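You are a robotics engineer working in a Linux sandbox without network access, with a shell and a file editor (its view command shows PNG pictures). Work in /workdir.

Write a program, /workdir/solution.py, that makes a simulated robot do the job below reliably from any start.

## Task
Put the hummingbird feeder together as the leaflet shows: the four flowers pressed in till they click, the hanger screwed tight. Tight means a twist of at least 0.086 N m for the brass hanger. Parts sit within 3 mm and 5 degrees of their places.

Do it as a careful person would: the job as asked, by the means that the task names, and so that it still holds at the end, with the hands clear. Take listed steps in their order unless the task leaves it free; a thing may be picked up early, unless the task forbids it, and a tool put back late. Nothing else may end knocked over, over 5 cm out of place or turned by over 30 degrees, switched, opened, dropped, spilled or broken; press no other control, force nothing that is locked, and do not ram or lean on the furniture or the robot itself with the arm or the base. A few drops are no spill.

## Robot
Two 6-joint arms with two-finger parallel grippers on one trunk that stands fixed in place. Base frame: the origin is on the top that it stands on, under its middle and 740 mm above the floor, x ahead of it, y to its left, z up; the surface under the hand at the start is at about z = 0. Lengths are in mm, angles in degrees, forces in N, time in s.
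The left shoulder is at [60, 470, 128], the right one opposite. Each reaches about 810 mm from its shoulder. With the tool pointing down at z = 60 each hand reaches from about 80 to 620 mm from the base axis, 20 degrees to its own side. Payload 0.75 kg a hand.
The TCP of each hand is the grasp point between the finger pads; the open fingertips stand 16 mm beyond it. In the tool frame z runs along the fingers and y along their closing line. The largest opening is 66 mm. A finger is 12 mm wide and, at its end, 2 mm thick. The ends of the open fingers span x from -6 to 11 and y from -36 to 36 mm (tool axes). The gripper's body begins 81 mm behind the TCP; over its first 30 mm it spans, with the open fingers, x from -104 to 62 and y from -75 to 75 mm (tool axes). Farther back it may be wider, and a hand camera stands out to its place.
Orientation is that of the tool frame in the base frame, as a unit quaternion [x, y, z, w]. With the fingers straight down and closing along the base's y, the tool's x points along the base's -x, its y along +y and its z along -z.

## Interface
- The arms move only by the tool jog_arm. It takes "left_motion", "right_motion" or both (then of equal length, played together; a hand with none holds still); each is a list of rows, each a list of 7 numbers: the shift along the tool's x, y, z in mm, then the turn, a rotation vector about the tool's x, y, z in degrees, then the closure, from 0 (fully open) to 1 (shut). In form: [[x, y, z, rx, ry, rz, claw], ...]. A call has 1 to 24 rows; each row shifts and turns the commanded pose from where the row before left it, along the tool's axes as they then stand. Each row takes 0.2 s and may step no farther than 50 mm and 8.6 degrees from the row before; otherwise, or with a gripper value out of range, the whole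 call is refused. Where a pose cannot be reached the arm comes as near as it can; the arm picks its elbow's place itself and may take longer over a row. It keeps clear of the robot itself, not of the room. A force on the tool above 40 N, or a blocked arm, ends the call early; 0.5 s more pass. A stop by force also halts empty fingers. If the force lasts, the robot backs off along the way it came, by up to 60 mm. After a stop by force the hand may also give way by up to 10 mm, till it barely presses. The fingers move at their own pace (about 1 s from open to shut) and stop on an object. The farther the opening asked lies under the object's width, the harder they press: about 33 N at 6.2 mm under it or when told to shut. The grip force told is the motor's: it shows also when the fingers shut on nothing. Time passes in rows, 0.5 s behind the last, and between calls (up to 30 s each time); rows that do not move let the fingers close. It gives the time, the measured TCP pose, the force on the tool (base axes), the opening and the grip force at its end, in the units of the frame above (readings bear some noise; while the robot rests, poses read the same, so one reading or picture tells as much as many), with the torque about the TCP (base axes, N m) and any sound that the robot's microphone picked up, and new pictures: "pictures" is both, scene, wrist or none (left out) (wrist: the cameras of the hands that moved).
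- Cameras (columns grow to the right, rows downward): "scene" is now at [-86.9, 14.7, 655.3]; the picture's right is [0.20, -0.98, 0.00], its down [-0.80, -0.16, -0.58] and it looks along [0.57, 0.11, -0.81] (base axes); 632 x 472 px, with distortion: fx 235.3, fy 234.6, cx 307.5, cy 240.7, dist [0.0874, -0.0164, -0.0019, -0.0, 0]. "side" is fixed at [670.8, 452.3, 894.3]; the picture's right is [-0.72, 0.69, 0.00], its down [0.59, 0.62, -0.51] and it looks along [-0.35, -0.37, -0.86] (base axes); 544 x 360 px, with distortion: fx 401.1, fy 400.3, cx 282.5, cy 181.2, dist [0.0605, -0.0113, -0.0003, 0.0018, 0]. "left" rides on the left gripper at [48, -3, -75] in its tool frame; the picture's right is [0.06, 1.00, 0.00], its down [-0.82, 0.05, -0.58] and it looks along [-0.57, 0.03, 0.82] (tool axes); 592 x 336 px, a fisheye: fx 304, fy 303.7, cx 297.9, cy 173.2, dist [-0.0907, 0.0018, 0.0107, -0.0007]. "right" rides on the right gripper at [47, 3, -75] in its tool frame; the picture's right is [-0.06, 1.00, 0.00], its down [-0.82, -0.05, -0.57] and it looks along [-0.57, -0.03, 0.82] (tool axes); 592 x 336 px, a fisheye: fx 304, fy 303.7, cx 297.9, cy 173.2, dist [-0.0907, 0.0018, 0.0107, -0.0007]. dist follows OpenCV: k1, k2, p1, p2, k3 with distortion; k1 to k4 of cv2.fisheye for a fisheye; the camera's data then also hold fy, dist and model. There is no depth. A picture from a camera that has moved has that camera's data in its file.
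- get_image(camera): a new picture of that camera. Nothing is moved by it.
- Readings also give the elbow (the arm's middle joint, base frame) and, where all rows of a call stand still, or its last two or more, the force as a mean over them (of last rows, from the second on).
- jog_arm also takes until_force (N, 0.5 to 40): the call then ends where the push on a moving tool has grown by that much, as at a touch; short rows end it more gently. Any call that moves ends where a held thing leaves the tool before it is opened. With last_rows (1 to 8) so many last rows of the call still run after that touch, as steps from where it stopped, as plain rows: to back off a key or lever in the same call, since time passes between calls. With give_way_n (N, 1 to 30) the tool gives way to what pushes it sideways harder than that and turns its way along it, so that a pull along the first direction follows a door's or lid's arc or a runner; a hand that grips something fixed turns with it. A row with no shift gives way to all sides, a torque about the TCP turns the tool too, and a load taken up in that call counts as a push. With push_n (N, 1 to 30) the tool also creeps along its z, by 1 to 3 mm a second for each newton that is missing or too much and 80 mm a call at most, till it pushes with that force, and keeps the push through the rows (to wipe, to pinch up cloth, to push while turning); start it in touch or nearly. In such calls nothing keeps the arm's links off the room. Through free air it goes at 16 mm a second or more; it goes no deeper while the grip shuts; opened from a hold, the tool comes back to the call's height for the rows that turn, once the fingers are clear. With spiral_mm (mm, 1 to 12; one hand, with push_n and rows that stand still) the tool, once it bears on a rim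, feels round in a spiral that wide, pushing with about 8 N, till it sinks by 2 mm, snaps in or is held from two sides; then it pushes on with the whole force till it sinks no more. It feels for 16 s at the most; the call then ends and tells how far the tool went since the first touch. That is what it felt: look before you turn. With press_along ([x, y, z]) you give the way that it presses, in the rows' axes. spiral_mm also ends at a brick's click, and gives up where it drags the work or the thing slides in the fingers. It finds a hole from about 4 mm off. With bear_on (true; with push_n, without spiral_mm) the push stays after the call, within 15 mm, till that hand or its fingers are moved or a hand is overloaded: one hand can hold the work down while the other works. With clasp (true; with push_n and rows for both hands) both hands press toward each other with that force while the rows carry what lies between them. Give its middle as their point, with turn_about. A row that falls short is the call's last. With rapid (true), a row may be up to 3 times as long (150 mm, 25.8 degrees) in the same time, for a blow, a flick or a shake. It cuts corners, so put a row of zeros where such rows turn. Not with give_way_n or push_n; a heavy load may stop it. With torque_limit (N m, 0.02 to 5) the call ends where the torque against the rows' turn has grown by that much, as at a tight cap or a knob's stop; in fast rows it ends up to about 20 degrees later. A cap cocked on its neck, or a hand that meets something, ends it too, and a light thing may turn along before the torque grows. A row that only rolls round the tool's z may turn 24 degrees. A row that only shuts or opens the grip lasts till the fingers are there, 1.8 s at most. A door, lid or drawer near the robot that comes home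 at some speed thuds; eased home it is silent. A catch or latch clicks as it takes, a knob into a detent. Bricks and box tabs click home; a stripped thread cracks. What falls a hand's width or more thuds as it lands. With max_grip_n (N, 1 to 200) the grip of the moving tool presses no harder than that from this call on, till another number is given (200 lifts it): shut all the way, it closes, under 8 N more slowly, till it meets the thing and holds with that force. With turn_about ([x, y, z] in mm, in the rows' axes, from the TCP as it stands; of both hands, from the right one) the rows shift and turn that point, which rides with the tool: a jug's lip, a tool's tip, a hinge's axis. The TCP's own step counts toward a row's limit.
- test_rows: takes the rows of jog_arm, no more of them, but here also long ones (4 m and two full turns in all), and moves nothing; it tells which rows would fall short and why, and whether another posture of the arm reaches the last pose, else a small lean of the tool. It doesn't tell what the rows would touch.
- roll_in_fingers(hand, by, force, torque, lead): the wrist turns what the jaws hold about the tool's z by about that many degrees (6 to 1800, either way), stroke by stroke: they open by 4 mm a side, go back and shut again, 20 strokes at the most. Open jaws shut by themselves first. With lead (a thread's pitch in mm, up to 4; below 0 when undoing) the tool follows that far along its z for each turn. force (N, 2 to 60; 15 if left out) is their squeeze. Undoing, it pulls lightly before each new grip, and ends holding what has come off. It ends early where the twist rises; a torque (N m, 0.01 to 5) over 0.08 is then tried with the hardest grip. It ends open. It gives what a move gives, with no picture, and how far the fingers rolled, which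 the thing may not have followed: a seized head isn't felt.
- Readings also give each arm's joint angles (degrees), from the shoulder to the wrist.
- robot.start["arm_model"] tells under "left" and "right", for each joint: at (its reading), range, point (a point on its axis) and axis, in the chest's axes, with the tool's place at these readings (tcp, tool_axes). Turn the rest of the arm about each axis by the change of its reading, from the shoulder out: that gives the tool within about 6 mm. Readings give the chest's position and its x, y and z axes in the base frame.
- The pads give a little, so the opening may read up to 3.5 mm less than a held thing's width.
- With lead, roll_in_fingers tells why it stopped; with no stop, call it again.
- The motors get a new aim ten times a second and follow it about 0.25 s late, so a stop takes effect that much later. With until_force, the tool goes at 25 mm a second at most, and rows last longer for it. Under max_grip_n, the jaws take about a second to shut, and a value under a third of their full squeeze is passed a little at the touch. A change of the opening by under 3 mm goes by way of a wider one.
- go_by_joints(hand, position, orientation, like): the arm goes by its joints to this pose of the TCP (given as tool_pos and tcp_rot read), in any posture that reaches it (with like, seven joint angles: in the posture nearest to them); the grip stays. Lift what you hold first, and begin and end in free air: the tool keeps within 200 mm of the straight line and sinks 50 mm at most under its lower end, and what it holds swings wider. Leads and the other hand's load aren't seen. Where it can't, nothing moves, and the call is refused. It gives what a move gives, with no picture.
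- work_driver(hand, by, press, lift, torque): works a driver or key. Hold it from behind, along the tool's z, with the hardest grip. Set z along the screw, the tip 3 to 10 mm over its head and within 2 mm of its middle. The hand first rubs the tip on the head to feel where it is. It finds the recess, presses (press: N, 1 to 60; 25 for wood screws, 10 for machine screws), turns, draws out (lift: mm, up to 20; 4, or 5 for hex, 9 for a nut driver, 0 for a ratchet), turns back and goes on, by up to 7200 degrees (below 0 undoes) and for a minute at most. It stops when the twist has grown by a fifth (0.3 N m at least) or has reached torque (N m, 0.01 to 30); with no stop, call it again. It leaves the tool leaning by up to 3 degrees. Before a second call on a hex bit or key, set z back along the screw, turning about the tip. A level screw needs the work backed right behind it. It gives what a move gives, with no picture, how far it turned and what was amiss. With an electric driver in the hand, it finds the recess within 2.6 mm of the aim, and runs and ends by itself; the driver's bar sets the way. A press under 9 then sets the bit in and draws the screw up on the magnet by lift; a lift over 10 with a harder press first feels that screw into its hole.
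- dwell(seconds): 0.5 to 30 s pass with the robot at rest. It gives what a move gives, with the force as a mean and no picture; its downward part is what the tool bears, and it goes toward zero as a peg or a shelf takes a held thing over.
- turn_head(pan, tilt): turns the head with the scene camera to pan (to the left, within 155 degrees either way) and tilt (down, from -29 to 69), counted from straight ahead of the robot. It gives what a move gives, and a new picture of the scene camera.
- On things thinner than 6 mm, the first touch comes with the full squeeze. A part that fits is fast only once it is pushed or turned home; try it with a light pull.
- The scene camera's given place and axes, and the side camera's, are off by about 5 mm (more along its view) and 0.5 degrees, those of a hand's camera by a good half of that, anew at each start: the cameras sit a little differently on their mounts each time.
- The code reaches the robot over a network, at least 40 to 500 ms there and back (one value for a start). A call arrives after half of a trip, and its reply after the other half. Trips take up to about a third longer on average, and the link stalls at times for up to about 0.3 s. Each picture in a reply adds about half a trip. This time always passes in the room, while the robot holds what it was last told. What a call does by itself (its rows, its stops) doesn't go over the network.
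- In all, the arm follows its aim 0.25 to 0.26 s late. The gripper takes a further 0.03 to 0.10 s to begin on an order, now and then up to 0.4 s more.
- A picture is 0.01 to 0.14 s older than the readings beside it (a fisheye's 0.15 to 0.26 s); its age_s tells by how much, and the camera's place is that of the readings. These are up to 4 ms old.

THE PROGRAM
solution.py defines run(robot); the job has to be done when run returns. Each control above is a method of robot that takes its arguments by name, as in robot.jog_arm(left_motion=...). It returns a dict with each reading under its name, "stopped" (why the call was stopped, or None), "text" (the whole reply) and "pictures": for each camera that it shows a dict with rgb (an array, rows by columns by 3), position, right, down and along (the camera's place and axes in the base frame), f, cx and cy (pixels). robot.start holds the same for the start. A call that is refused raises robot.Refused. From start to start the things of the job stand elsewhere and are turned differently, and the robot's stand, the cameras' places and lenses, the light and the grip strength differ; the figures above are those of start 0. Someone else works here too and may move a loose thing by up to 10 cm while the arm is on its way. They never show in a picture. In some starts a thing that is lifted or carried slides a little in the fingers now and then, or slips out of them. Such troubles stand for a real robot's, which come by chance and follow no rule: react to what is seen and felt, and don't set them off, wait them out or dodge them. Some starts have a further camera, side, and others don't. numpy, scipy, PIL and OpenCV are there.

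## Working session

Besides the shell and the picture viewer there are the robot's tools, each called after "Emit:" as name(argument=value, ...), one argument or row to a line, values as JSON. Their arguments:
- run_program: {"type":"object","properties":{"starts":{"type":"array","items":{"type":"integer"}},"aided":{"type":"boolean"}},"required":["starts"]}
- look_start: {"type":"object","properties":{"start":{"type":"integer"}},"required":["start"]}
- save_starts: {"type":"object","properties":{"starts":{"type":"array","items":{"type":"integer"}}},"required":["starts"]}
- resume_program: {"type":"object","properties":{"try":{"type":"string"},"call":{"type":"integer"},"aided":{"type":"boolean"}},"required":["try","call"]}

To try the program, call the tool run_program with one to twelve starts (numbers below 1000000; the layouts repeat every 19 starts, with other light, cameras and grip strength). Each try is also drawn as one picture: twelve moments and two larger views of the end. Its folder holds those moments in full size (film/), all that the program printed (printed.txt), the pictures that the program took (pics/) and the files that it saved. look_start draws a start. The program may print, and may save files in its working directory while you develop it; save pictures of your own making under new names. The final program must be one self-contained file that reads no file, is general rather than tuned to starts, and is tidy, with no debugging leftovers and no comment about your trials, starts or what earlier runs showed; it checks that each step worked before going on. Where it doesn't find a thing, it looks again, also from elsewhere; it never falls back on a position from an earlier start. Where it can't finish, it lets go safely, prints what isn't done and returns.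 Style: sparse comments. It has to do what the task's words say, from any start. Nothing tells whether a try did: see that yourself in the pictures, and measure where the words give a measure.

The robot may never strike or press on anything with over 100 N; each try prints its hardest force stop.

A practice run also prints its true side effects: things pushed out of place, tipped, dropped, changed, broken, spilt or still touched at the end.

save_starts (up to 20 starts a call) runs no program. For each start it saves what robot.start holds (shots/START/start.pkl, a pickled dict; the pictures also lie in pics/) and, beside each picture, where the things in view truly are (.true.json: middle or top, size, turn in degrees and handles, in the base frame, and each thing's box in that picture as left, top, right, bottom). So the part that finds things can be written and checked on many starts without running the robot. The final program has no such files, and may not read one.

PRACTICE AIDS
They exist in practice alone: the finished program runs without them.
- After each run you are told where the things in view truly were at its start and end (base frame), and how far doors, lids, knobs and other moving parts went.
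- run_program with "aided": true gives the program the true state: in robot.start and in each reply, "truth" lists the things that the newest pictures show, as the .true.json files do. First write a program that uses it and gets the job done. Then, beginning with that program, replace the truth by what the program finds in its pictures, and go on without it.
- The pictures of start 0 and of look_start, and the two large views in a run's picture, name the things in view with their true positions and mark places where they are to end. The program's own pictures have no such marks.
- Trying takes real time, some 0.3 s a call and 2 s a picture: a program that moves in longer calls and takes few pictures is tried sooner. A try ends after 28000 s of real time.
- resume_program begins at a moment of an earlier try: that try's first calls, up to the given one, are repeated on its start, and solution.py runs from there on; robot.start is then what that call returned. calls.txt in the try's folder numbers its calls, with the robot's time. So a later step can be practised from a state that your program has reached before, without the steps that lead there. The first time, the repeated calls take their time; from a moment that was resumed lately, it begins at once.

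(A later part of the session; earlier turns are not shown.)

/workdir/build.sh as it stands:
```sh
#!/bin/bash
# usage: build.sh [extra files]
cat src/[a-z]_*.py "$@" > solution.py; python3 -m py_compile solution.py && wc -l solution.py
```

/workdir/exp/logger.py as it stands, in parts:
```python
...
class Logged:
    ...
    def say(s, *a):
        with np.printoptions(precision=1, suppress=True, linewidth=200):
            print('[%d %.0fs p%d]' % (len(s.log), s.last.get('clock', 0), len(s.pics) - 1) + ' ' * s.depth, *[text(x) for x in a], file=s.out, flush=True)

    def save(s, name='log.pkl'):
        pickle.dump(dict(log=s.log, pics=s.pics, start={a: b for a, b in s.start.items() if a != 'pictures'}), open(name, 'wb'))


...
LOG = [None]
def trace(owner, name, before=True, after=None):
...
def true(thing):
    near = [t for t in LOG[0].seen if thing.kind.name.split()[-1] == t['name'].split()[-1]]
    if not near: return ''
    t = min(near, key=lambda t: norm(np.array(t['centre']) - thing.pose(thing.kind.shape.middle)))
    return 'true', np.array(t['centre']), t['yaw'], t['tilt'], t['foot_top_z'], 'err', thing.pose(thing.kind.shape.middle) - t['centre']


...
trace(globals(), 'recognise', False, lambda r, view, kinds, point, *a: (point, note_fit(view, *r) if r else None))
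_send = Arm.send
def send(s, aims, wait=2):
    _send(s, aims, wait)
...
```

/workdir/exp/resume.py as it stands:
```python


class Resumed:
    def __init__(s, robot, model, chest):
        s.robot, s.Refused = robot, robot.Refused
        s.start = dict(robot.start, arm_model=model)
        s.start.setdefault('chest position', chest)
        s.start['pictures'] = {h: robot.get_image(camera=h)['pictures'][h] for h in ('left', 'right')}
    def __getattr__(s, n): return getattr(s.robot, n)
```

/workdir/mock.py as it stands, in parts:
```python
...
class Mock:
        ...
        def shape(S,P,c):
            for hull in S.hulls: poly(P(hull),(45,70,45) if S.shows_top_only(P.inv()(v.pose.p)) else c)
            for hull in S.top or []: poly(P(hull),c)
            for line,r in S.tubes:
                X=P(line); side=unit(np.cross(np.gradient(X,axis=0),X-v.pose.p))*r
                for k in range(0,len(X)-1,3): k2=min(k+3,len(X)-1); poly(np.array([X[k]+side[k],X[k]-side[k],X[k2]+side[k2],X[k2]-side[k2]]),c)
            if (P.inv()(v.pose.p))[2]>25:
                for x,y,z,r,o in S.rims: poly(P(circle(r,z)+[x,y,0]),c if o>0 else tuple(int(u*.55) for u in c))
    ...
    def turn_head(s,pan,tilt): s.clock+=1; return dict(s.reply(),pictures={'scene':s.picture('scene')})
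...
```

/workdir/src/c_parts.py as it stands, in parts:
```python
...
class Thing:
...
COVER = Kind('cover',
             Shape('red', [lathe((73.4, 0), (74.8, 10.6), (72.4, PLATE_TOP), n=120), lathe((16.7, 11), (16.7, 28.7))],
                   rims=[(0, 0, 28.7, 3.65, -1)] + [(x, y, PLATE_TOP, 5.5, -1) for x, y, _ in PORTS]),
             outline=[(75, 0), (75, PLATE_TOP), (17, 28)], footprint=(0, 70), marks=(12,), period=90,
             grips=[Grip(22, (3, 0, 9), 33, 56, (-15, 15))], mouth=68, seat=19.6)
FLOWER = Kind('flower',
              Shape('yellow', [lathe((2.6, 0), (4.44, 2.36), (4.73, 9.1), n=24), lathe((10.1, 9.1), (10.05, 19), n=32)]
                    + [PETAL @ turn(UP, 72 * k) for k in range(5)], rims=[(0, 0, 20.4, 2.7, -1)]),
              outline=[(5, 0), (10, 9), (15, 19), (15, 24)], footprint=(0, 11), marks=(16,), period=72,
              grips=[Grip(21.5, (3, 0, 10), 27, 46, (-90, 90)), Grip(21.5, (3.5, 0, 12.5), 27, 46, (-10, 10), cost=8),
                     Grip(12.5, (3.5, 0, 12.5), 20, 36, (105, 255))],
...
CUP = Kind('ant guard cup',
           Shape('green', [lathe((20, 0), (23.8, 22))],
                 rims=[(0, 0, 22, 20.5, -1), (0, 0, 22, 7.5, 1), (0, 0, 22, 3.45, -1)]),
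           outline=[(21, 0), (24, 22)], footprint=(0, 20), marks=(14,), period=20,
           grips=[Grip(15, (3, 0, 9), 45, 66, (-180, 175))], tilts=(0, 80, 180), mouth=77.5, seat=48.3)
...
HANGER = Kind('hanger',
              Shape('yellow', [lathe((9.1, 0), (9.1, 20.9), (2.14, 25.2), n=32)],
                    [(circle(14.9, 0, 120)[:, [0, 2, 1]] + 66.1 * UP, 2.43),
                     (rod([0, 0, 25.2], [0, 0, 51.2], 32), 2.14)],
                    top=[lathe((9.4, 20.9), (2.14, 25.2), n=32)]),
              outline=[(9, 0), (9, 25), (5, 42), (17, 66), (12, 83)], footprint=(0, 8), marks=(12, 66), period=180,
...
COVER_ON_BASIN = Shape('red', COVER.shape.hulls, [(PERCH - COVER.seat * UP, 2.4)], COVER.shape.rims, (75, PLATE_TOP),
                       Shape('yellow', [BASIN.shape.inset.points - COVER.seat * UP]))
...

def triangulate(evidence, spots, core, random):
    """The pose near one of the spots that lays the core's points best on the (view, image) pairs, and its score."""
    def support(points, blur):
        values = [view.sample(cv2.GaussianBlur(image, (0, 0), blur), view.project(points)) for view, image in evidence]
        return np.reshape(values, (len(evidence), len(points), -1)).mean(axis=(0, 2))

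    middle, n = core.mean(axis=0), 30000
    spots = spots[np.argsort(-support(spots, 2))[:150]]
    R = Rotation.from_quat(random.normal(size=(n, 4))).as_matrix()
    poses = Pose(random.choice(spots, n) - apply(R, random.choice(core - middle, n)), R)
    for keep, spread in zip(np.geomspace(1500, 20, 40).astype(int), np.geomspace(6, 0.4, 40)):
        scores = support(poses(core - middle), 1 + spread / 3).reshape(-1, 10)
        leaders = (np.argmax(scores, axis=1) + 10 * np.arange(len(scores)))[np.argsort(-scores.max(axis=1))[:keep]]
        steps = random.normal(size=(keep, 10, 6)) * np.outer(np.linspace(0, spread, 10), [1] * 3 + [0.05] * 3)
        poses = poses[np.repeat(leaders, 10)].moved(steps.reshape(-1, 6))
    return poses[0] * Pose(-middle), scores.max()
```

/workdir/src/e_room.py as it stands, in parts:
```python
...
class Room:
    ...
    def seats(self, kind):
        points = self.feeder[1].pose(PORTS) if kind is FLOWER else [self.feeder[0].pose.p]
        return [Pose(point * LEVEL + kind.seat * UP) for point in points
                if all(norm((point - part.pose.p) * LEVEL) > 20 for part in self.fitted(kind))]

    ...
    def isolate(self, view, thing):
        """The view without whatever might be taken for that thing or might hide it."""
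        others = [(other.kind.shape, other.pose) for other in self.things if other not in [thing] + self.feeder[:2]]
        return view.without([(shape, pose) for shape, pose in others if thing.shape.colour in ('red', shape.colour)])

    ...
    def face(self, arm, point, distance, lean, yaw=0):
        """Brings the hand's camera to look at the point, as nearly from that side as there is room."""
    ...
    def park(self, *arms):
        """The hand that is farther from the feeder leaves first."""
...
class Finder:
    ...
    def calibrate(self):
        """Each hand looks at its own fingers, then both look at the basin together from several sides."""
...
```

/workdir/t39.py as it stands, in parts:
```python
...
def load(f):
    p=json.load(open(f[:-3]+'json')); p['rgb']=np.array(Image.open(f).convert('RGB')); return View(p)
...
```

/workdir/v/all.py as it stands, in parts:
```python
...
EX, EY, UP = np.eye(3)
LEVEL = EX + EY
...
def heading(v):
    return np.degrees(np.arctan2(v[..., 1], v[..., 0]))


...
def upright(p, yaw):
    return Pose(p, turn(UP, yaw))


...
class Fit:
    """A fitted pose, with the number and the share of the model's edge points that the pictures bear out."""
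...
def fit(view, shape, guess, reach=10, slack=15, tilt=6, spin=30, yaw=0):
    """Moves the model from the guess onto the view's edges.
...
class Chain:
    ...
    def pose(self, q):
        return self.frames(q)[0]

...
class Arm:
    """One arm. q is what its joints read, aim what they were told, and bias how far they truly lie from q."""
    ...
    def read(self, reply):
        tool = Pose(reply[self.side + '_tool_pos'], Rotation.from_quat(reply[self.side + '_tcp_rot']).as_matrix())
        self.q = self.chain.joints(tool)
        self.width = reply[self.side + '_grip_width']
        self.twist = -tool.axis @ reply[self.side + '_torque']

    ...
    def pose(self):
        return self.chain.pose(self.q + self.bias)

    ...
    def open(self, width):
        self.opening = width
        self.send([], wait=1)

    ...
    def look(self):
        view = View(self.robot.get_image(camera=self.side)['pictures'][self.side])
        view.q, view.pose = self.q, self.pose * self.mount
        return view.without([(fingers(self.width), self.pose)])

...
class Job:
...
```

```bash
cd /workdir && cat > exp/mkresume.py <<'EOF'
# dev: writes exp/resume_<start>.py, appended after exp/logger.py
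import pickle,sys,numpy as np,json
n=sys.argv[1]; st=pickle.load(open('shots/%s/start.pkl'%n,'rb'))
model=json.loads(json.dumps(st['arm_model'],default=lambda a:np.asarray(a).tolist()))
open('exp/resume_%s.py'%n,'w').write(open('exp/resume.py').read()+'''

def run(robot):
    robot = LOG[0] = Logged(Resumed(robot, %r, %r))
    global CLOCK_LIMIT
    CLOCK_LIMIT = robot.start['clock'] + 700
    job = Job(robot)
    robot.arms = job.arms
    try:
        job.finder.calibrate(); job.calibrated = True
        room = job.room; room.park(*job.arms)
        seen = robot.turn_head(pan=0, tilt=55)['truth']
        for t in seen: robot.say(t['name'], np.array(t['centre']), t['yaw'], t['tilt'])
        basin = room.feeder[0]; c = basin.pose.p * LEVEL
        mid = np.array([t for t in seen if t['name'].endswith('cover')][0]['centre'])
        flowers = [t for t in seen if t['name'].endswith('flower')]
        yaw = heading(np.array(flowers[0]['centre']) - mid)
        room.feeder.append(Thing(COVER, upright(c + COVER.seat * UP, yaw))); room.feeder[1].shape = COVER_ON_BASIN
        for seat in room.seats(FLOWER): room.feeder.append(Thing(FLOWER, upright(seat.p, 0)))
        room.feeder.append(Thing(CUP, upright(c + CUP.seat * UP, 0)))
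        arm = job.arms[1]; room.face(arm, c + 30 * UP, 230, 0); view = arm.look()
        for flower in room.feeder[2:6]:
            f = max((fit(room.isolate(view, flower), flower.shape, flower.pose * upright([0, 0, 0], s), slack=4, tilt=1.5, spin=10) for s in range(0, 72, 12)), key=Fit.merit)
            flower.pose = upright(flower.pose.p, f.pose.yaw); robot.say('flower', f)
        job.arms[0].clicks = 4; job.setbacks = 1; job.finder.fallen = True
        job.run()
    except Exception:
        robot.say(traceback.format_exc())
        print(traceback.format_exc()[-300:])
    robot.save()
'''%(model,list(map(float,st['chest position']))))
EOF
python3 exp/mkresume.py 3103 && cat >> exp/logger.py <<'EOF'
EOF
python3 - <<'EOF'
s=open('/workdir/exp/logger.py').read()
if 'triangulate' not in s:
    s=s.replace("_send = Arm.send\n","if 'triangulate' in globals(): trace(globals(), 'triangulate', False, lambda r, *a: (*r, 'mid', r[0](HANGER.shape.middle), 'head', heading(r[0].axis), true(Thing(HANGER, r[0]))))\n_send = Arm.send\n")
    open('/workdir/exp/logger.py','w').write(s)
EOF
sed -n 1,200p mock.py | head -150
```

```text
# dev: crude kinematic stand-in for the robot, to shake out the job's logic
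from dev import *
import os
MODE=os.environ.get('MODE','')
COL={BASIN:(190,50,50),COVER:(170,35,35),FLOWER:(215,180,50),CUP:(30,100,50),HANGER:(160,130,55)}
class Mock:
    class Refused(Exception): pass
    def __init__(s,n,slip=0,shove=0):
        s.rng=np.random.default_rng(n); st=pickle.load(open('shots/%d/start.pkl'%(n%19),'rb')); s.st=st; s.slip,s.shove=slip,shove
        T=json.load(open(glob.glob('shots/%d/pics/*scene.true.json'%(n%19))[0]))['things']; s.things=[]; s.leaf=Pose([690,200,0],turn(UP,-90)); s.clock=0; s.calls=s.npics=0
        for t in T:
            nm=t['name'].split()[-1]; c=np.array(t['centre'])*LEVEL
            if nm=='board': s.board=upright(c,t['yaw'])
            elif nm=='leaflet': s.leaf=upright(c,t['yaw'])
            elif nm in KINDS:
                k=KINDS[nm]; tilt=min(k.tilts,key=lambda x:abs(x-t['tilt'])); s.things.append(Thing(k,k.resting(c+(16 if t['foot_top_z'][0]>10 else 0)*UP,tilt,t['yaw']-(79 if 0<tilt<90 else 90))))
        s.basin=[t for t in s.things if t.kind is BASIN][0]; s.on=[s.basin]; s.turned=0
        s.A={}
        for h in ('left','right'):
            a=Arm.__new__(Arm); a.side=h; a.chain=Chain(st['arm_model'][h],np.array(st['chest position'])); a.read(st)
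            a.mount=a.chain.pose(a.q).inv()*View(st['pictures'][h]).pose; a.bias=s.rng.normal(size=6)*BIAS_SPREAD*.8; a.aim=a.q+a.chain.sag(a.q)*1.1; a.cmd=a.chain.pose(a.aim); a.play=np.zeros(6); a.held=None; a.opening=66; a.twist=0; a.force=0
            a.cam=a.mount.moved(np.r_[s.rng.normal(size=3)*1.5,s.rng.normal(size=3)*.003]); s.A[h]=a
        s.room=Room(list(s.A.values())); s.room.board=s.board; s.room.loose=s.things
        L=s.leaf.inv()(lattice(XS,YS,0)); s.room.tall=np.float32(norm(excess(abs(L[:,:2]),np.array([210,96])))).reshape(len(XS),len(YS))+8
        s.start=dict(s.reply(),arm_model=st['arm_model'],pictures={h:s.picture(h) for h in s.A}); s.start['chest position']=st['chest position']; s.bad=set()
    def reply(s,stopped=None,text='',heard=None):
        r=dict(stopped=stopped,text=text,clock=s.clock,heard=heard); s.calls+=1
        for h,a in s.A.items():
            P=a.chain.pose(a.q); r.update({h+'_tool_pos':P.p.round(1),h+'_tcp_rot':Rotation.from_matrix(P.R).as_quat().round(3),h+'_joint angles':np.insert(a.q,2,0).round(1),h+'_grip_width':a.width,h+'_torque':np.array([0,0,a.twist+s.rng.normal()*.03]),h+'_wrist_force':np.array([0,0,a.force])})
        return r
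    def picture(s,h):
        s.npics+=1; p=dict(s.st['pictures'][h]); v=View(p)
        if h=='scene':
            R=turn(EY,55)@np.array([[0,0,1],[-1,0,0],[0,-1,0.]]); told=Pose([-87,0,655],R); v.pose=told.moved(np.array([3,-4,3,.005,-.004,.003]))
        else: a=s.A[h]; told=(a.chain.pose(a.q)*a.mount).shifted([1.2,-1,.6]); v.pose=a.pose*a.cam
        H,W=v.hidden.shape; im=np.zeros((H*2,W*2,3),np.uint8); im[:]=(140,155,175); items=[]
        def px(X): return np.int32(np.clip(v.project(X)*2+.5,-4000,4000)*8)
        def poly(X,c):
            if (v.pose.inv()(X)[:,2]>5).all(): cv2.fillConvexPoly(im,cv2.convexHull(px(X)),c,8,3)
        if h=='scene':
            for i in range(14):
                for j in range(9): poly(s.leaf([[-210+30*(i+u),-96+10*(j+w),30*(j+w)] for u in (0,1) for w in (0,1)]),[(230,230,220),(170,40,40),(215,180,50)][(i+2*j)%3])
        poly(s.board(BOARD.points),(190,140,95))
        def key(t): return (t not in s.on[:2] and not (t.kind in (BASIN,COVER) and t.pose.p[2]<5), t.kind is not BASIN, t.pose.p[2]>40, -norm(t.pose.p-v.pose.p))
        def shape(S,P,c):
            for hull in S.hulls: poly(P(hull),(45,70,45) if S.shows_top_only(P.inv()(v.pose.p)) else c)
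            for hull in S.top or []: poly(P(hull),c)
            for line,r in S.tubes:
                X=P(line); side=unit(np.cross(np.gradient(X,axis=0),X-v.pose.p))*r
                for k in range(0,len(X)-1,3): k2=min(k+3,len(X)-1); poly(np.array([X[k]+side[k],X[k]-side[k],X[k2]+side[k2],X[k2]-side[k2]]),c)
            if (P.inv()(v.pose.p))[2]>25:
                for x,y,z,r,o in S.rims: poly(P(circle(r,z)+[x,y,0]),c if o>0 else tuple(int(u*.55) for u in c))
        for t in sorted(s.things,key=key):
            S=t.kind.shape; shape(S,t.pose,COL[t.kind])
            if S.drum: poly(t.pose(lathe((73,0),(73,30))),(215,220,230))
            if t is s.on[-1 if len(s.on)<2 else 1]: poly(s.basin.pose(BASIN.shape.inset.points),COL[HANGER])
        for a in s.A.values(): shape(fingers(a.width),a.pose,(25,25,28))
        im=cv2.GaussianBlur(cv2.resize(im,(W,H),interpolation=cv2.INTER_AREA),(0,0),.6)+s.rng.normal(size=(H,W,1))
        p.update(rgb=np.uint8(np.clip(im,0,255)),position=told.p,right=told.R[:,0].round(4),down=told.R[:,1].round(4),along=told.R[:,2].round(4)); s.lastpic=p['rgb']; return p
    def get_image(s,camera): s.clock+=.4; return dict(pictures={camera:s.picture(camera)})
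    def turn_head(s,pan,tilt): s.clock+=1; return dict(s.reply(),pictures={'scene':s.picture('scene')})
    def go_by_joints(s,hand,position,orientation,like):
        a=s.A[hand]; a.cmd=Pose(position,Rotation.from_quat(orientation).as_matrix()); s.step(a,a.chain.joints(a.cmd)); s.clock+=2; return s.reply()
    def put(s,t,P):
        D=P*t.pose.inv()
        for u in (s.on[1:] if t is s.basin else []): u.pose=D*u.pose
        t.pose=P
    def mouth(s,t):
        k=t.kind
        if k is BASIN or (k is FLOWER and len(s.on)<2): return None,0
        pts=s.on[1].pose(PORTS) if k is FLOWER else s.basin.pose.p[None]; d=norm((pts-t.pose.p)*LEVEL); return pts[np.argmin(d)]*LEVEL,d.min()
    def step(s,a,aim):
        a.play=np.clip(a.play+aim-a.aim,-a.chain.band(aim)*1.15,a.chain.band(aim)*1.15); moved=abs(aim-a.aim)>1e-3; a.aim=aim
        a.q=aim-a.play-a.chain.sag(aim)*1.1; a.force=0; t=a.held; heard=None; a.wob=getattr(a,'wob',np.zeros(6))
        if moved.any(): a.wob=np.where(moved,s.rng.normal(size=6)*.04,a.wob); a.wob[4]=s.rng.normal()*.15
        a.q=a.q+a.wob
        if t:
            old=t.pose; s.put(t,a.pose*a.in_hand); m,d=s.mouth(t); k=t.kind; shift=np.zeros(3); inside=t in s.on[1:] or (m is not None and norm((old.p-m)*LEVEL)<3 and old.p[2]<k.mouth-.3)
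            low=t.pose(k.shape.points)[:,2].min(); floor=t.pose.p[2]-low
            if m is not None and (d<14 or inside):
                if inside or d<(2.4 if k is FLOWER else 1.0):
                    floor=k.seat if k is not HANGER else max(70.3,74.3-s.turned/400)
                    if t.pose.p[2]<k.mouth-.3: shift=(m-t.pose.p)*LEVEL
                else: floor=k.mouth
            shift[2]=max(-9*(t in s.on[1:] and k in (HANGER,FLOWER)),floor-t.pose.p[2]); ax=[0,1,2] if shift[:2].any() and shift[2] else [0,1] if shift[:2].any() else [2]
            if shift.any():
                Jp=a.chain.jacobian(a.q+a.bias,t.pose.p)[ax]; F=np.zeros(3); F[ax]=np.linalg.solve(Jp/STIFFNESS@Jp.T,shift[ax]); a.force=F[2]
                a.q=a.q+F[ax]@Jp/STIFFNESS; s.put(t,a.pose*a.in_hand)
            if k is FLOWER and inside and a.force>6 and t not in s.on and not getattr(t,'stiff',0):
                if 'noclick' in MODE and s.rng.random()<.3: t.stiff=1; print('   NO CLICK')
                else:
                    s.on.append(t); heard='snap'
                    if 'deaf' in MODE and s.rng.random()<.25: heard=None; print('   UNHEARD')
            if k is HANGER and inside:
                s.turned=max(0,s.turned-wrap(t.pose.yaw-old.yaw)); a.twist=.08+np.clip((s.turned-1600)*.0085,0,.25)
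                if s.turned>100 and t not in s.on: s.on.append(t)
        for u in s.things:
            if not t and 0<a.opening<12 and u.kind is FLOWER and len(s.on)>1 and s.mouth(u)[1]<2 and u.pose.p[2]<26:
                e=a.pose([3.7,0,16])-u.pose(23*UP)
                if norm(e[:2])<12 and e[2]<0:
                    if not hasattr(u,'stick'): u.stick=e*LEVEL
                    Jp=a.chain.jacobian(a.q+a.bias,a.pose([3.7,0,16]))[:3]; F=np.linalg.solve(Jp/STIFFNESS@Jp.T,u.stick-e); a.force=F[2]; a.q=a.q+F@Jp/STIFFNESS; e=u.stick
                elif e[2]>0 and norm(e[:2])<12: u.__dict__.pop('stick',0)
                if norm(e[:2])<7 and a.force>7 and u not in s.on: u.pose=upright(u.pose.p*LEVEL+23*UP,u.pose.yaw); s.on.append(u); heard='snap'; print('   PUSHED HOME')
        o=hand_balls(a.width); s.room.loose=[u for u in s.things if u is not t and not (t is s.basin and u in s.on) and not (norm(u.pose(u.kind.grips[0].height*UP)-a.pose.p)<45 and a.opening>0 and u.kind in (HANGER,BASIN,COVER,CUP))]
        if t and not (m is not None and (d<14 or inside)): o=np.vstack([o,balls(a.in_hand(lathe(*t.kind.outline,n=16)),-1)])
        g=np.r_[s.room.gaps(a.pose,o),s.room.gap_to_partner(a,a.pose,o)]; names=['table','leaflet','board','pole']+['base']*4+[u.kind.name for u in s.room.loose]+['partner']
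        if g.min()<-2 and (names[np.argmin(g)],s.calls//5) not in s.bad: s.bad.add((names[np.argmin(g)],s.calls//5)); print('   TOUCH',s.calls,a.side,names[np.argmin(g)],g.min().round(1),a.pose.p,t and t.kind.name)
        return heard
    def drop(s,a,tumble=False):
        a.play=np.clip(a.aim-a.chain.sag(a.aim)*1.1-a.q,-a.chain.band(a.aim)*1.15,a.chain.band(a.aim)*1.15); t,a.held=a.held,None; k=t.kind; m,d=s.mouth(t); P=t.pose
        if m is not None and d<2 and P.p[2]<k.mouth-1:
            t.pose=upright(m+(P.p[2] if k is HANGER else k.seat+(2 if k is FLOWER and t not in s.on else 0))*UP,P.yaw)
            if k in (COVER,CUP) and t not in s.on: s.on.append(t)
            return
        c=P(k.shape.middle)*LEVEL; tilt=0 if P.tilt<10 or len(k.tilts)==1 else 180 if P.tilt>125 and 180 in k.tilts else k.tilts[1]
        if tumble and len(k.tilts)>1: tilt=s.rng.choice(k.tilts); c=c+s.rng.normal(size=3)*LEVEL*20
        else: print('   put',k.name,'tilt %.0f low %.1f'%(P.tilt,P(k.shape.points)[:,2].min()),c)
        z=16 if s.room.from_board(c[None])[0]<0 else 32 if len(s.on)>1 and k is not BASIN and norm(c-s.basin.pose.p)<75 else 0
        s.put(t,k.resting(c+z*UP,tilt,(s.rng.random()*360 if tumble else heading(P.axis)) if tilt%180 else P.yaw-90))
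    def jog_arm(s,left_motion=None,right_motion=None):
        a=s.A['left' if left_motion else 'right']; rows=np.array(left_motion or right_motion); heard=None; json.dumps(left_motion or right_motion)
        assert 1<=len(rows)<=24 and (norm(rows[:,:3])<=50).all() and ((norm(rows[:,3:6])<=8.6)|((abs(rows[:,:5]).max(1)==0)&(abs(rows[:,5])<=24))).all() and 0<=rows[0,6]<=1,rows
        s.clock+=.8+.2*len(rows)
        for r in rows:
            o=66*(1-r[6])
            if o==0 and a.opening>0:
                a.width=0
                for t in sorted(s.things,key=lambda t:-t.kind.grips[0].width):
                    for g in t.kind.grips:
                        e=a.pose.inv()(t.pose(g.height*UP))-g.pinch; ax=(a.pose.inv()*t.pose).axis; lean=np.degrees(np.arctan2(-ax[0],-ax[2]))
                        if not a.held and abs(e[0])<4.5 and abs(e[1])<8 and abs(e[2])<4 and min(abs(wrap(lean-l)) for gg,l in t.kind.holds if gg is g)<8:
                            a.held=t; a.width=g.width; a.in_hand=(a.pose.inv()*t.pose).shifted(-e*EY)
                            if not (t.kind is HANGER and s.turned): print('   grasp',a.side,t.kind.name,e,'lean %.0f world %.0f'%(lean,angle(a.pose.axis,-UP)),'q',a.q.round())
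            elif o>0:
                if a.held and 'pop' in MODE:
                    u=a.held if a.held.kind is FLOWER else s.on[2] if a.held.kind is CUP and 'late' in MODE else None
                    if u in s.on and u.kind is FLOWER and s.rng.random()<(.3 if u is a.held else 1): s.on.remove(u); heard='pop'; print('   POP'); u.pose=u.pose.shifted(UP*(u is not a.held))
                if a.held: s.drop(a)
                a.width=o
            a.opening=o; a.cmd=a.cmd*Pose(r[:3],exp(np.radians(r[3:6]))); aim=a.chain.joints(a.cmd,a.aim[5])
            if not ((aim>a.chain.low-[0,0,2.9,0,0,0])&(aim<a.chain.high)).all(): a.cmd=a.chain.pose(a.aim); print('   LIMIT',aim); return s.reply(text='out of reach')
            heard=s.step(a,aim) or heard
            if a.held and a.held not in s.on[1:] and a.force==0 and r[:6].any() and s.rng.random()<s.slip:
                if s.rng.random()<.4: print('   SLIP OUT',a.held.kind.name); s.drop(a,True); a.width=0; return s.reply(stopped='the held thing left the tool')
                print('   SLIDE'); P=Pose([3,0,8]); a.in_hand=P*Pose(s.rng.normal(size=3)*[1.5,0,1.5],turn(EY,s.rng.normal()*6))*P.inv()*a.in_hand
            if s.shove and not a.held:
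                for t in s.things:
                    if t not in s.on[1:] and 70<norm(t.pose.p-a.pose.p)<150 and s.rng.random()<.01:
                        for _ in range(30):
```

```bash
cd /workdir && ./build.sh exp/logger.py exp/resume_3103.py
```

```text
2057 solution.py
```

Emit:
resume_program(
  try="024_start3103",
  call=299,
  aided=true,
)

```text
start 3103: the program ran to its end; ended at 975 s after 276 calls; force stops 0; side effects: none; picture: runs/026_start3103/film.png
truly, at the start (base frame, mm): feeder basin middle [402.0, -95.0, 39.0], turned 88.0 degrees; feeder cover middle [380.0, 143.0, 14.0], turned 132.0 degrees; ant guard cup middle [154.0, 179.0, 11.0], turned 168.0 degrees; brass hanger middle [209.0, -300.0, 42.0], turned 160.0 degrees; feeder flower middle [211.0, -140.0, 12.0], turned 142.0 degrees; feeder flower middle [481.0, -364.0, 12.0], turned -77.0 degrees; feeder flower middle [262.0, -198.0, 12.0], turned -69.0 degrees; feeder flower middle [428.0, -288.0, 12.0], turned -46.0 degrees; drying board middle [320.0, -330.0, 14.0], turned -90.0 degrees; feeder leaflet middle [618.0, -67.0, 133.0], turned -92.0 degrees
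truly, at the end (base frame, mm): feeder basin middle [226.0, 51.0, 39.0], turned 108.0 degrees; feeder cover middle [226.0, 51.0, 34.0], turned 77.0 degrees; ant guard cup middle [227.0, 52.0, 59.0], turned 165.0 degrees; brass hanger middle [226.0, 51.0, 111.0], turned 65.0 degrees; feeder flower middle [216.0, 4.0, 35.0], turned 122.0 degrees; feeder flower middle [237.0, 98.0, 35.0], turned 27.0 degrees; feeder flower middle [273.0, 40.0, 35.0], turned 92.0 degrees; feeder flower middle [180.0, 62.0, 35.0], turned -20.0 degrees; drying board middle [320.0, -330.0, 14.0], turned -90.0 degrees
The hanger is in, seen 0.6 mm from its place.
The feeder is put together.
```

```bash
cd /workdir; grep -v "^\[[0-9]* [0-9]*s p[0-9]*\] *\(tw\|line ->\|open\|press\|nudge\|locate\|travel\)" runs/026_start3103/notes.txt | cut -c1-220 | head -120
```

```text
[0 493s p-1] calibrate
[3 496s p0]  find_fingers -> left [-1.2  6.9 -2.2]
[4 496s p1]  find_fingers -> right [ 2.3  1.1 -3.8]
[4 496s p1]  survey None ((basin))
[5 498s p2]   find_board -> board <324.5 -336.3 -0.0 y90 t0.0>
[5 498s p2]   inspect [222.   9.  12.] (basin)
[7 502s p3]    recognise -> [219.  21.  12.] (p3 basin fit<217.4 23.3 -1.6 y4 t5.0> 0.89/238)
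[7 502s p3]     solve -> 0.33
[7 502s p3]    register -> basin<235.0 22.0 0.0 y1 t0.0> (true [223.  10.  39.] 120.00 0 (0.00 78.00) err [12.  12.  -0.1]) [ 0.   0.3  0.4  4.5 -1.7  1.3] [0. 0. 0. 0. 0. 0.]
[11 508s p5]   solve -> 0.90
[11 508s p5]  register -> basin<224.0 16.7 0.0 y-1 t0.0> (true [223.  10.  39.] 120.00 0 (0.00 78.00) err [ 1.   6.7 -0.1]) [-1.2  0.5  0.2  4.1 -1.7  2.1] [ 0.4  0.3 -0.4  1.3 -1.1 -0. ]
[15 513s p7]   solve -> 2.87
[15 513s p7]  register -> basin<222.0 17.8 0.0 y-0 t0.0> (true [223.  10.  39.] 120.00 0 (0.00 78.00) err [-1.   7.8 -0.1]) [-2.6  0.2  0.2  6.  -1.1 -1.1] [ 0.2  0.5 -0.8  1.9 -0.7 -1.3]
[19 520s p9]   solve -> 3.43
[19 520s p9]  register -> basin<221.7 17.9 0.0 y-0 t0.0> (true [223.  10.  39.] 120.00 0 (0.00 78.00) err [-1.3  7.9 -0.1]) [-2.7  0.3  0.1  6.  -1.1 -1.3] [ 0.1  0.5 -0.9  2.2 -0.5 -1.6]
[22 530s p10] feeder basin [223.  10.  39.] 120.00 0
[22 530s p10] feeder cover [223.   9.  34.] 90.00 0
[22 530s p10] ant guard cup [222.   9.  59.] -175.00 1
[22 530s p10] brass hanger [224. -19.  71.] 177.00 68
[22 530s p10] feeder flower [222. -39.  35.] 135.00 0
[22 530s p10] feeder flower [223.  57.  35.] 40.00 0
[22 530s p10] feeder flower [271.   9.  35.] 105.00 0
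[22 530s p10] feeder flower [175.   9.  35.] -8.00 0
[22 530s p10] drying board [ 320. -330.   14.] -90.00 0
[24 535s p11] flower fit<219.0 -33.5 27.0 y43 t0.5> 0.52/32
[24 535s p11] flower fit<267.4 14.4 24.5 y16 t0.5> 0.88/46
[24 535s p11] flower fit<220.1 61.2 25.4 y21 t0.1> 0.82/42
[24 535s p11] flower fit<172.5 14.4 25.8 y46 t1.1> 0.95/53
[24 535s p11] advance hanger
[24 535s p11]  survey hanger
[40 571s p18]   triangulate -> <229.5 -49.7 58.9 y178 t70.6> 0.62 mid [223.5 -12.   72.3] head 99.06 (true [224. -19.  71.] 177.00 68 (40.00 102.00) err [-0.5  7.   1.3])
[40 571s p18]  plan -> 0 (grip35 -50) <310.0 340.0 0.0 y90 t0.0> <321.4 340.0 40.0 y180 t130.0> False
[40 571s p18]  reach_for left hanger<229.5 -49.7 58.9 y178 t70.6> grip35 <224.2 -16.1 83.0 y99 t159.4>
[42 579s p19]   follow_feeder -> hanger<228.9 -50.2 58.9 y178 t70.6> (true [224. -19.  71.] 177.00 68 (40.00 102.00) err [-1.1  6.5  1.3])
[44 581s p20]   follow_feeder -> hanger<228.8 -49.9 58.9 y178 t70.6> (true [224. -19.  71.] 177.00 68 (40.00 102.00) err [-1.2  6.8  1.3])
[46 584s p21]   follow_feeder -> hanger<228.6 -49.2 58.9 y178 t70.6> (true [224. -19.  71.] 177.00 68 (40.00 102.00) err [-1.4  7.5  1.3])
[48 587s p21]  close_on left hanger<228.6 -49.2 58.9 y178 t70.6>
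[49 588s p21]  lift left
[51 590s p22]  check_hold -> p22 hanger fit<228.6 -43.6 69.6 y174 t68.4> 0.32/33 in hand <-20.4 0.0 35.6 y-70 t130.5> w 3.80
[51 590s p22]  plan -> 0 (grip35 -50) <310.0 340.0 0.0 y90 t0.0> <321.4 340.0 40.0 y180 t130.0> False
[51 590s p22]  set_down left <310.0 340.0 0.0 y90 t0.0> <321.4 340.0 40.0 y180 t130.0>
[53 597s p23]   check_hold -> p23 hanger fit<309.4 341.6 20.7 y-149 t0.2> 0.64/89 in hand <-19.9 1.6 36.1 y-43 t130.5> w 3.80
[55 601s p23]   let_go left
[58 607s p23]   forget hanger<310.5 340.0 0.0 y-149 t0.0>
[58 607s p23] advance hanger
[58 607s p23]  survey hanger
[74 641s p30]   triangulate -> <227.8 80.0 39.5 y146 t73.0> -0.04 mid [215.7  43.2  51.4] head -108.23 (true [310. 337.  42.] -149.00 0 (0.00 83.00) err [ -94.3 -293.8    9.4])
[74 641s p30]   inspect [315. 339.  12.] (flower hanger)
[76 645s p31]    recognise -> [306. 345.  12.] (p31 hanger fit<309.3 343.0 0.2 y31 t1.2> 1.00/117)
[76 645s p31]    register -> hanger<309.3 343.0 0.2 y31 t1.2> (true [310. 337.  42.] -149.00 0 (0.00 83.00) err [-0.1  5.5 -1.3])
[76 645s p31]  basin_spot -> [220.   0.   0.] 0.00 9.14
[76 645s p31]  plan -> 0 (grip66 0) <220.9 18.4 70.3 y0 t0.0> <220.9 18.4 132.3 y120 t180.0> True
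[76 645s p31]  reach_for left hanger<309.3 343.0 0.2 y31 t1.2> grip66 <310.3 342.1 62.2 y-149 t180.0>
[83 655s p34]  close_on left hanger<308.7 340.2 0.0 y30 t1.2>
[84 657s p34]  lift left
[86 658s p35]  check_hold -> p35 hanger fit<304.4 336.3 -1.1 y30 t0.6> 0.95/41 in hand <6.7 1.5 81.7 y-180 t179.4> w 2.90
[86 658s p35]  plan -> 0 (grip66 0) <370.0 160.0 0.0 y90 t0.0> <370.0 160.0 62.0 y150 t180.0> False
[86 658s p35]  set_down left <370.0 160.0 0.0 y90 t0.0> <370.0 160.0 62.0 y150 t180.0>
[88 664s p36]   check_hold -> p36 hanger fit<368.3 159.3 20.6 y-30 t0.2> 0.95/40 in hand <6.7 1.4 81.7 y-180 t179.4> w 2.90
[90 668s p36]   let_go left
[93 673s p36]   forget hanger<370.6 159.9 0.0 y-30 t0.0>
[93 673s p36] advance hanger
[93 673s p36]  survey hanger
[109 708s p43]   triangulate -> <227.8 79.5 38.6 y145 t72.6> -0.03 mid [215.5  42.9  50.7] head -108.49 (true [371. 157.  42.] 151.00 0 (0.00 83.00) err [-155.5 -114.1    8.7])
[109 708s p43]   inspect [369. 153.  12.] (flower hanger)
[111 713s p44]    recognise -> [366. 165.  12.] (p44 hanger fit<369.6 162.2 -0.4 y150 t1.1> 0.96/66)
[111 713s p44]    register -> hanger<369.6 162.2 -0.4 y150 t1.1> (true [371. 157.  42.] 151.00 0 (0.00 83.00) err [-0.9  4.6 -1.9])
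[111 713s p44]  basin_spot -> [220.   0.   0.] 0.00 9.14
[111 713s p44]  plan -> 0 (grip66 0) <220.9 18.4 70.3 y0 t0.0> <220.9 18.4 132.3 y180 t180.0> True
[111 713s p44]  reach_for left hanger<369.6 162.2 -0.4 y150 t1.1> grip66 <370.4 161.2 61.6 y150 t180.0>
[119 724s p47]  close_on left hanger<369.2 160.1 0.0 y-30 t1.1>
[120 725s p47]  lift left
[122 727s p48]  check_hold -> p48 hanger fit<371.7 160.4 18.8 y-30 t0.9> 0.80/33 in hand <1.1 1.6 61.8 y-180 t179.0> w 4.40
[122 727s p48]  plan -> 0 (grip66 0) <220.9 18.4 70.3 y0 t0.0> <220.9 18.4 132.3 y105 t180.0> True
[122 727s p48]  mount left <220.9 18.4 70.3 y0 t0.0> <220.9 18.4 132.3 y105 t180.0>
[124 736s p48]   enter left <0.0 0.0 57.9 y91 t0.0>
[124 736s p48]    line_up left <0.0 0.0 57.9 y91 t0.0>
[126 736s p50]      check_hold -> p49 hanger fit<216.1 18.8 93.7 y-75 t0.4> 0.69/29 in hand <1.1 1.6 61.8 y-180 t179.0> w 4.40
[126 736s p50]     measure -> hanger<215.8 20.8 92.9 y-75 t0.4> cover<221.6 14.6 19.6 y-91 t0.0> rel <-6.2 -5.9 73.3 y15 t0.4> (true [217.  14. 135.] 105.00 1 (93.00 177.00) err [-1.   6.6 -1.6]) (true [222.   9.  34.] 9
[129 739s p52]      check_hold -> p51 hanger fit<221.1 10.5 83.2 y-76 t0.2> 0.56/22 in hand <0.7 1.5 62.6 y-180 t179.0> w 4.40
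[129 739s p52]     measure -> hanger<220.7 13.3 83.9 y-76 t0.2> cover<221.4 14.8 19.6 y-90 t0.0> rel <1.5 -0.7 64.3 y15 t0.2> (true [222.   7. 126.] 105.00 2 (83.00 168.00) err [-1.3  6.4 -1.6]) (true [222.   9.  34.] 90
[132 745s p52]    dip -> left 13.29 [ 0.4  0.2 -6. ] F [-4.2  7.6  4.9]
[134 745s p54]     check_hold -> p53 hanger fit<222.2 12.2 78.2 y-75 t0.5> 0.64/27 in hand <1.6 1.6 61.9 y-180 t179.0> w 4.40
[134 745s p54]    measure -> hanger<222.0 14.2 77.6 y-75 t0.5> cover<221.6 15.0 19.6 y-90 t0.0> rel <0.7 0.4 58.0 y15 t0.5> (true [223.   7. 120.] 105.00 1 (78.00 162.00) err [-0.8  6.9 -1.9]) (true [222.   9.  34.] 90.0
[135 747s p54]    line_up left <0.0 0.0 57.9 y91 t0.0>
[137 747s p56]      check_hold -> p55 hanger fit<223.8 10.9 84.6 y-75 t0.3> 0.54/21 in hand <0.9 1.5 62.7 y-180 t179.0> w 4.40
[137 747s p56]     measure -> hanger<223.3 13.6 85.0 y-75 t0.3> cover<221.7 15.1 19.6 y-90 t0.0> rel <1.4 1.6 65.4 y15 t0.3> (true [224.   7. 127.] 105.00 2 (85.00 169.00) err [-0.7  6.8 -1.5]) (true [222.   9.  34.] 90.
[142 753s p58]      check_hold -> p57 hanger fit<223.3 11.4 86.9 y-75 t0.6> 0.55/21 in hand <0.9 1.5 62.3 y180 t179.0> w 4.40
[142 753s p58]     measure -> hanger<222.9 14.3 87.7 y-75 t0.6> cover<221.7 15.0 19.6 y-90 t0.0> rel <0.7 1.1 68.1 y15 t0.6> (true [224.   8. 129.] 105.00 2 (87.00 171.00) err [-0.8  6.6 -0.8]) (true [222.   9.  34.] 90.
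[145 755s p60]      check_hold -> p59 hanger fit<224.0 12.6 81.5 y-75 t0.1> 0.50/20 in hand <0.7 1.6 61.5 y180 t179.0> w 4.40
[145 755s p60]     measure -> hanger<223.7 14.6 80.7 y-75 t0.1> cover<221.4 15.1 19.6 y-90 t0.0> rel <0.4 2.3 61.1 y16 t0.1> (true [224.   9. 122.] 106.00 1 (80.00 164.00) err [-0.2  5.7 -0.8]) (true [222.   9.  34.] 90.
[150 761s p62]      check_hold -> p61 hanger fit<221.5 12.3 78.3 y-75 t0.4> 0.53/21 in hand <0.9 1.5 62.3 y180 t179.0> w 4.40
[150 761s p62]     measure -> hanger<221.1 14.9 78.7 y-75 t0.4> cover<221.7 15.1 19.6 y-90 t0.0> rel <0.2 -0.6 59.1 y16 t0.4> (true [222.   8. 120.] 106.00 1 (78.00 162.00) err [-0.6  6.9 -0.8]) (true [222.   9.  34.] 90
[151 764s p62]    dip -> left 7.70 [ 0.1 -0.1 -0.1] F [-2.7  5.7  5.4]
[153 764s p64]     check_hold -> p63 hanger fit<221.5 12.3 78.6 y-75 t0.4> 0.42/17 in hand <3.5 1.8 61.8 y180 t179.0> w 4.40
[153 764s p64]    measure -> hanger<221.2 14.4 77.8 y-75 t0.4> cover<221.8 15.1 19.6 y-90 t0.0> rel <0.7 -0.6 58.2 y16 t0.4> (true [222.   8. 120.] 105.00 1 (78.00 162.00) err [-0.5  6.3 -1.7]) (true [222.   9.  34.] 90.
[154 766s p64]    line_up left <0.1 -0.7 57.9 y91 t0.0>
[156 766s p66]      check_hold -> p65 hanger fit<221.9 12.5 79.3 y-75 t0.4> 0.54/21 in hand <0.1 1.4 62.7 y180 t179.0> w 4.40
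[156 766s p66]     measure -> hanger<221.5 15.3 79.9 y-75 t0.4> cover<221.6 15.1 19.6 y-90 t0.0> rel <-0.1 -0.1 60.3 y15 t0.4> (true [222.   9. 122.] 105.00 1 (80.00 163.00) err [-0.3  6.1 -1.6]) (true [222.   9.  34.] 9
[157 770s p66]    dip -> left 8.95 [-1.9  1.7 -5.8] F [-2.5  6.7  1.3]
[159 770s p68]     check_hold -> p67 hanger fit<219.4 14.1 74.1 y-75 t1.3> 0.44/20 in hand <3.0 1.7 62.0 y180 t179.0> w 4.40
[159 770s p68]    measure -> hanger<219.3 16.1 73.1 y-75 t1.3> cover<220.2 15.3 19.6 y-90 t0.0> rel <-0.8 -0.9 53.5 y15 t1.3> (true [221.  10. 116.] 105.00 0 (74.00 157.00) err [-1.2  5.3 -2.4]) (true [221.  10.  34.] 90
[159 770s p68]   screw left hanger<219.3 16.1 73.1 y-75 t1.3>
[160 776s p68]    stroke left hanger<219.3 16.1 73.1 y-75 t1.3>
[169 791s p69]    follow_feeder -> hanger<218.0 19.7 72.6 y141 t0.0> (true [221.  14. 115.] -39.00 0 (74.00 157.00) err [-3.   5.7 -1.9])
[170 793s p69]    close_on left hanger<218.0 19.7 72.6 y141 t0.0>
[171 795s p69]    stroke left hanger<218.0 19.7 72.6 y141 t0.0>
[181 812s p70]    follow_feeder -> hanger<219.3 25.0 71.4 y-39 t0.0> (true [222.  19. 115.] 141.00 0 (73.00 156.00) err [-2.7  6.  -3.1])
[182 814s p70]    close_on left hanger<219.3 25.0 71.4 y-39 t0.0>
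[183 816s p70]    stroke left hanger<219.3 25.0 71.4 y-39 t0.0>
[193 833s p71]    follow_feeder -> hanger<220.1 28.7 70.6 y141 t0.0> (true [223.  23. 114.] -39.00 0 (73.00 156.00) err [-2.9  5.7 -2.9])
[194 835s p71]    close_on left hanger<220.1 28.7 70.6 y141 t0.0>
[195 837s p71]    stroke left hanger<220.1 28.7 70.6 y141 t0.0>
[205 854s p72]    follow_feeder -> hanger<220.3 33.7 70.3 y-39 t0.0> (true [223.  28. 114.] 142.00 0 (72.00 155.00) err [-2.7  5.7 -3.2])
[208 859s p72]    close_on left hanger<220.3 33.7 70.3 y-39 t0.0>
[209 860s p72]    stroke left hanger<220.3 33.7 70.3 y-39 t0.0>
[219 878s p73]    follow_feeder -> hanger<220.8 39.1 70.3 y141 t0.0> (true [223.  33. 113.] -38.00 0 (72.00 155.00) err [-2.2  6.1 -2.2])
[221 881s p73]    close_on left hanger<220.8 39.1 70.3 y141 t0.0>
[222 882s p73]    stroke left hanger<220.8 39.1 70.3 y141 t0.0>
[232 900s p74]    follow_feeder -> hanger<220.5 44.4 70.3 y-38 t0.0> (true [223.  38. 113.] 142.00 0 (71.00 154.00) err [-2.5  6.4 -2.2])
```

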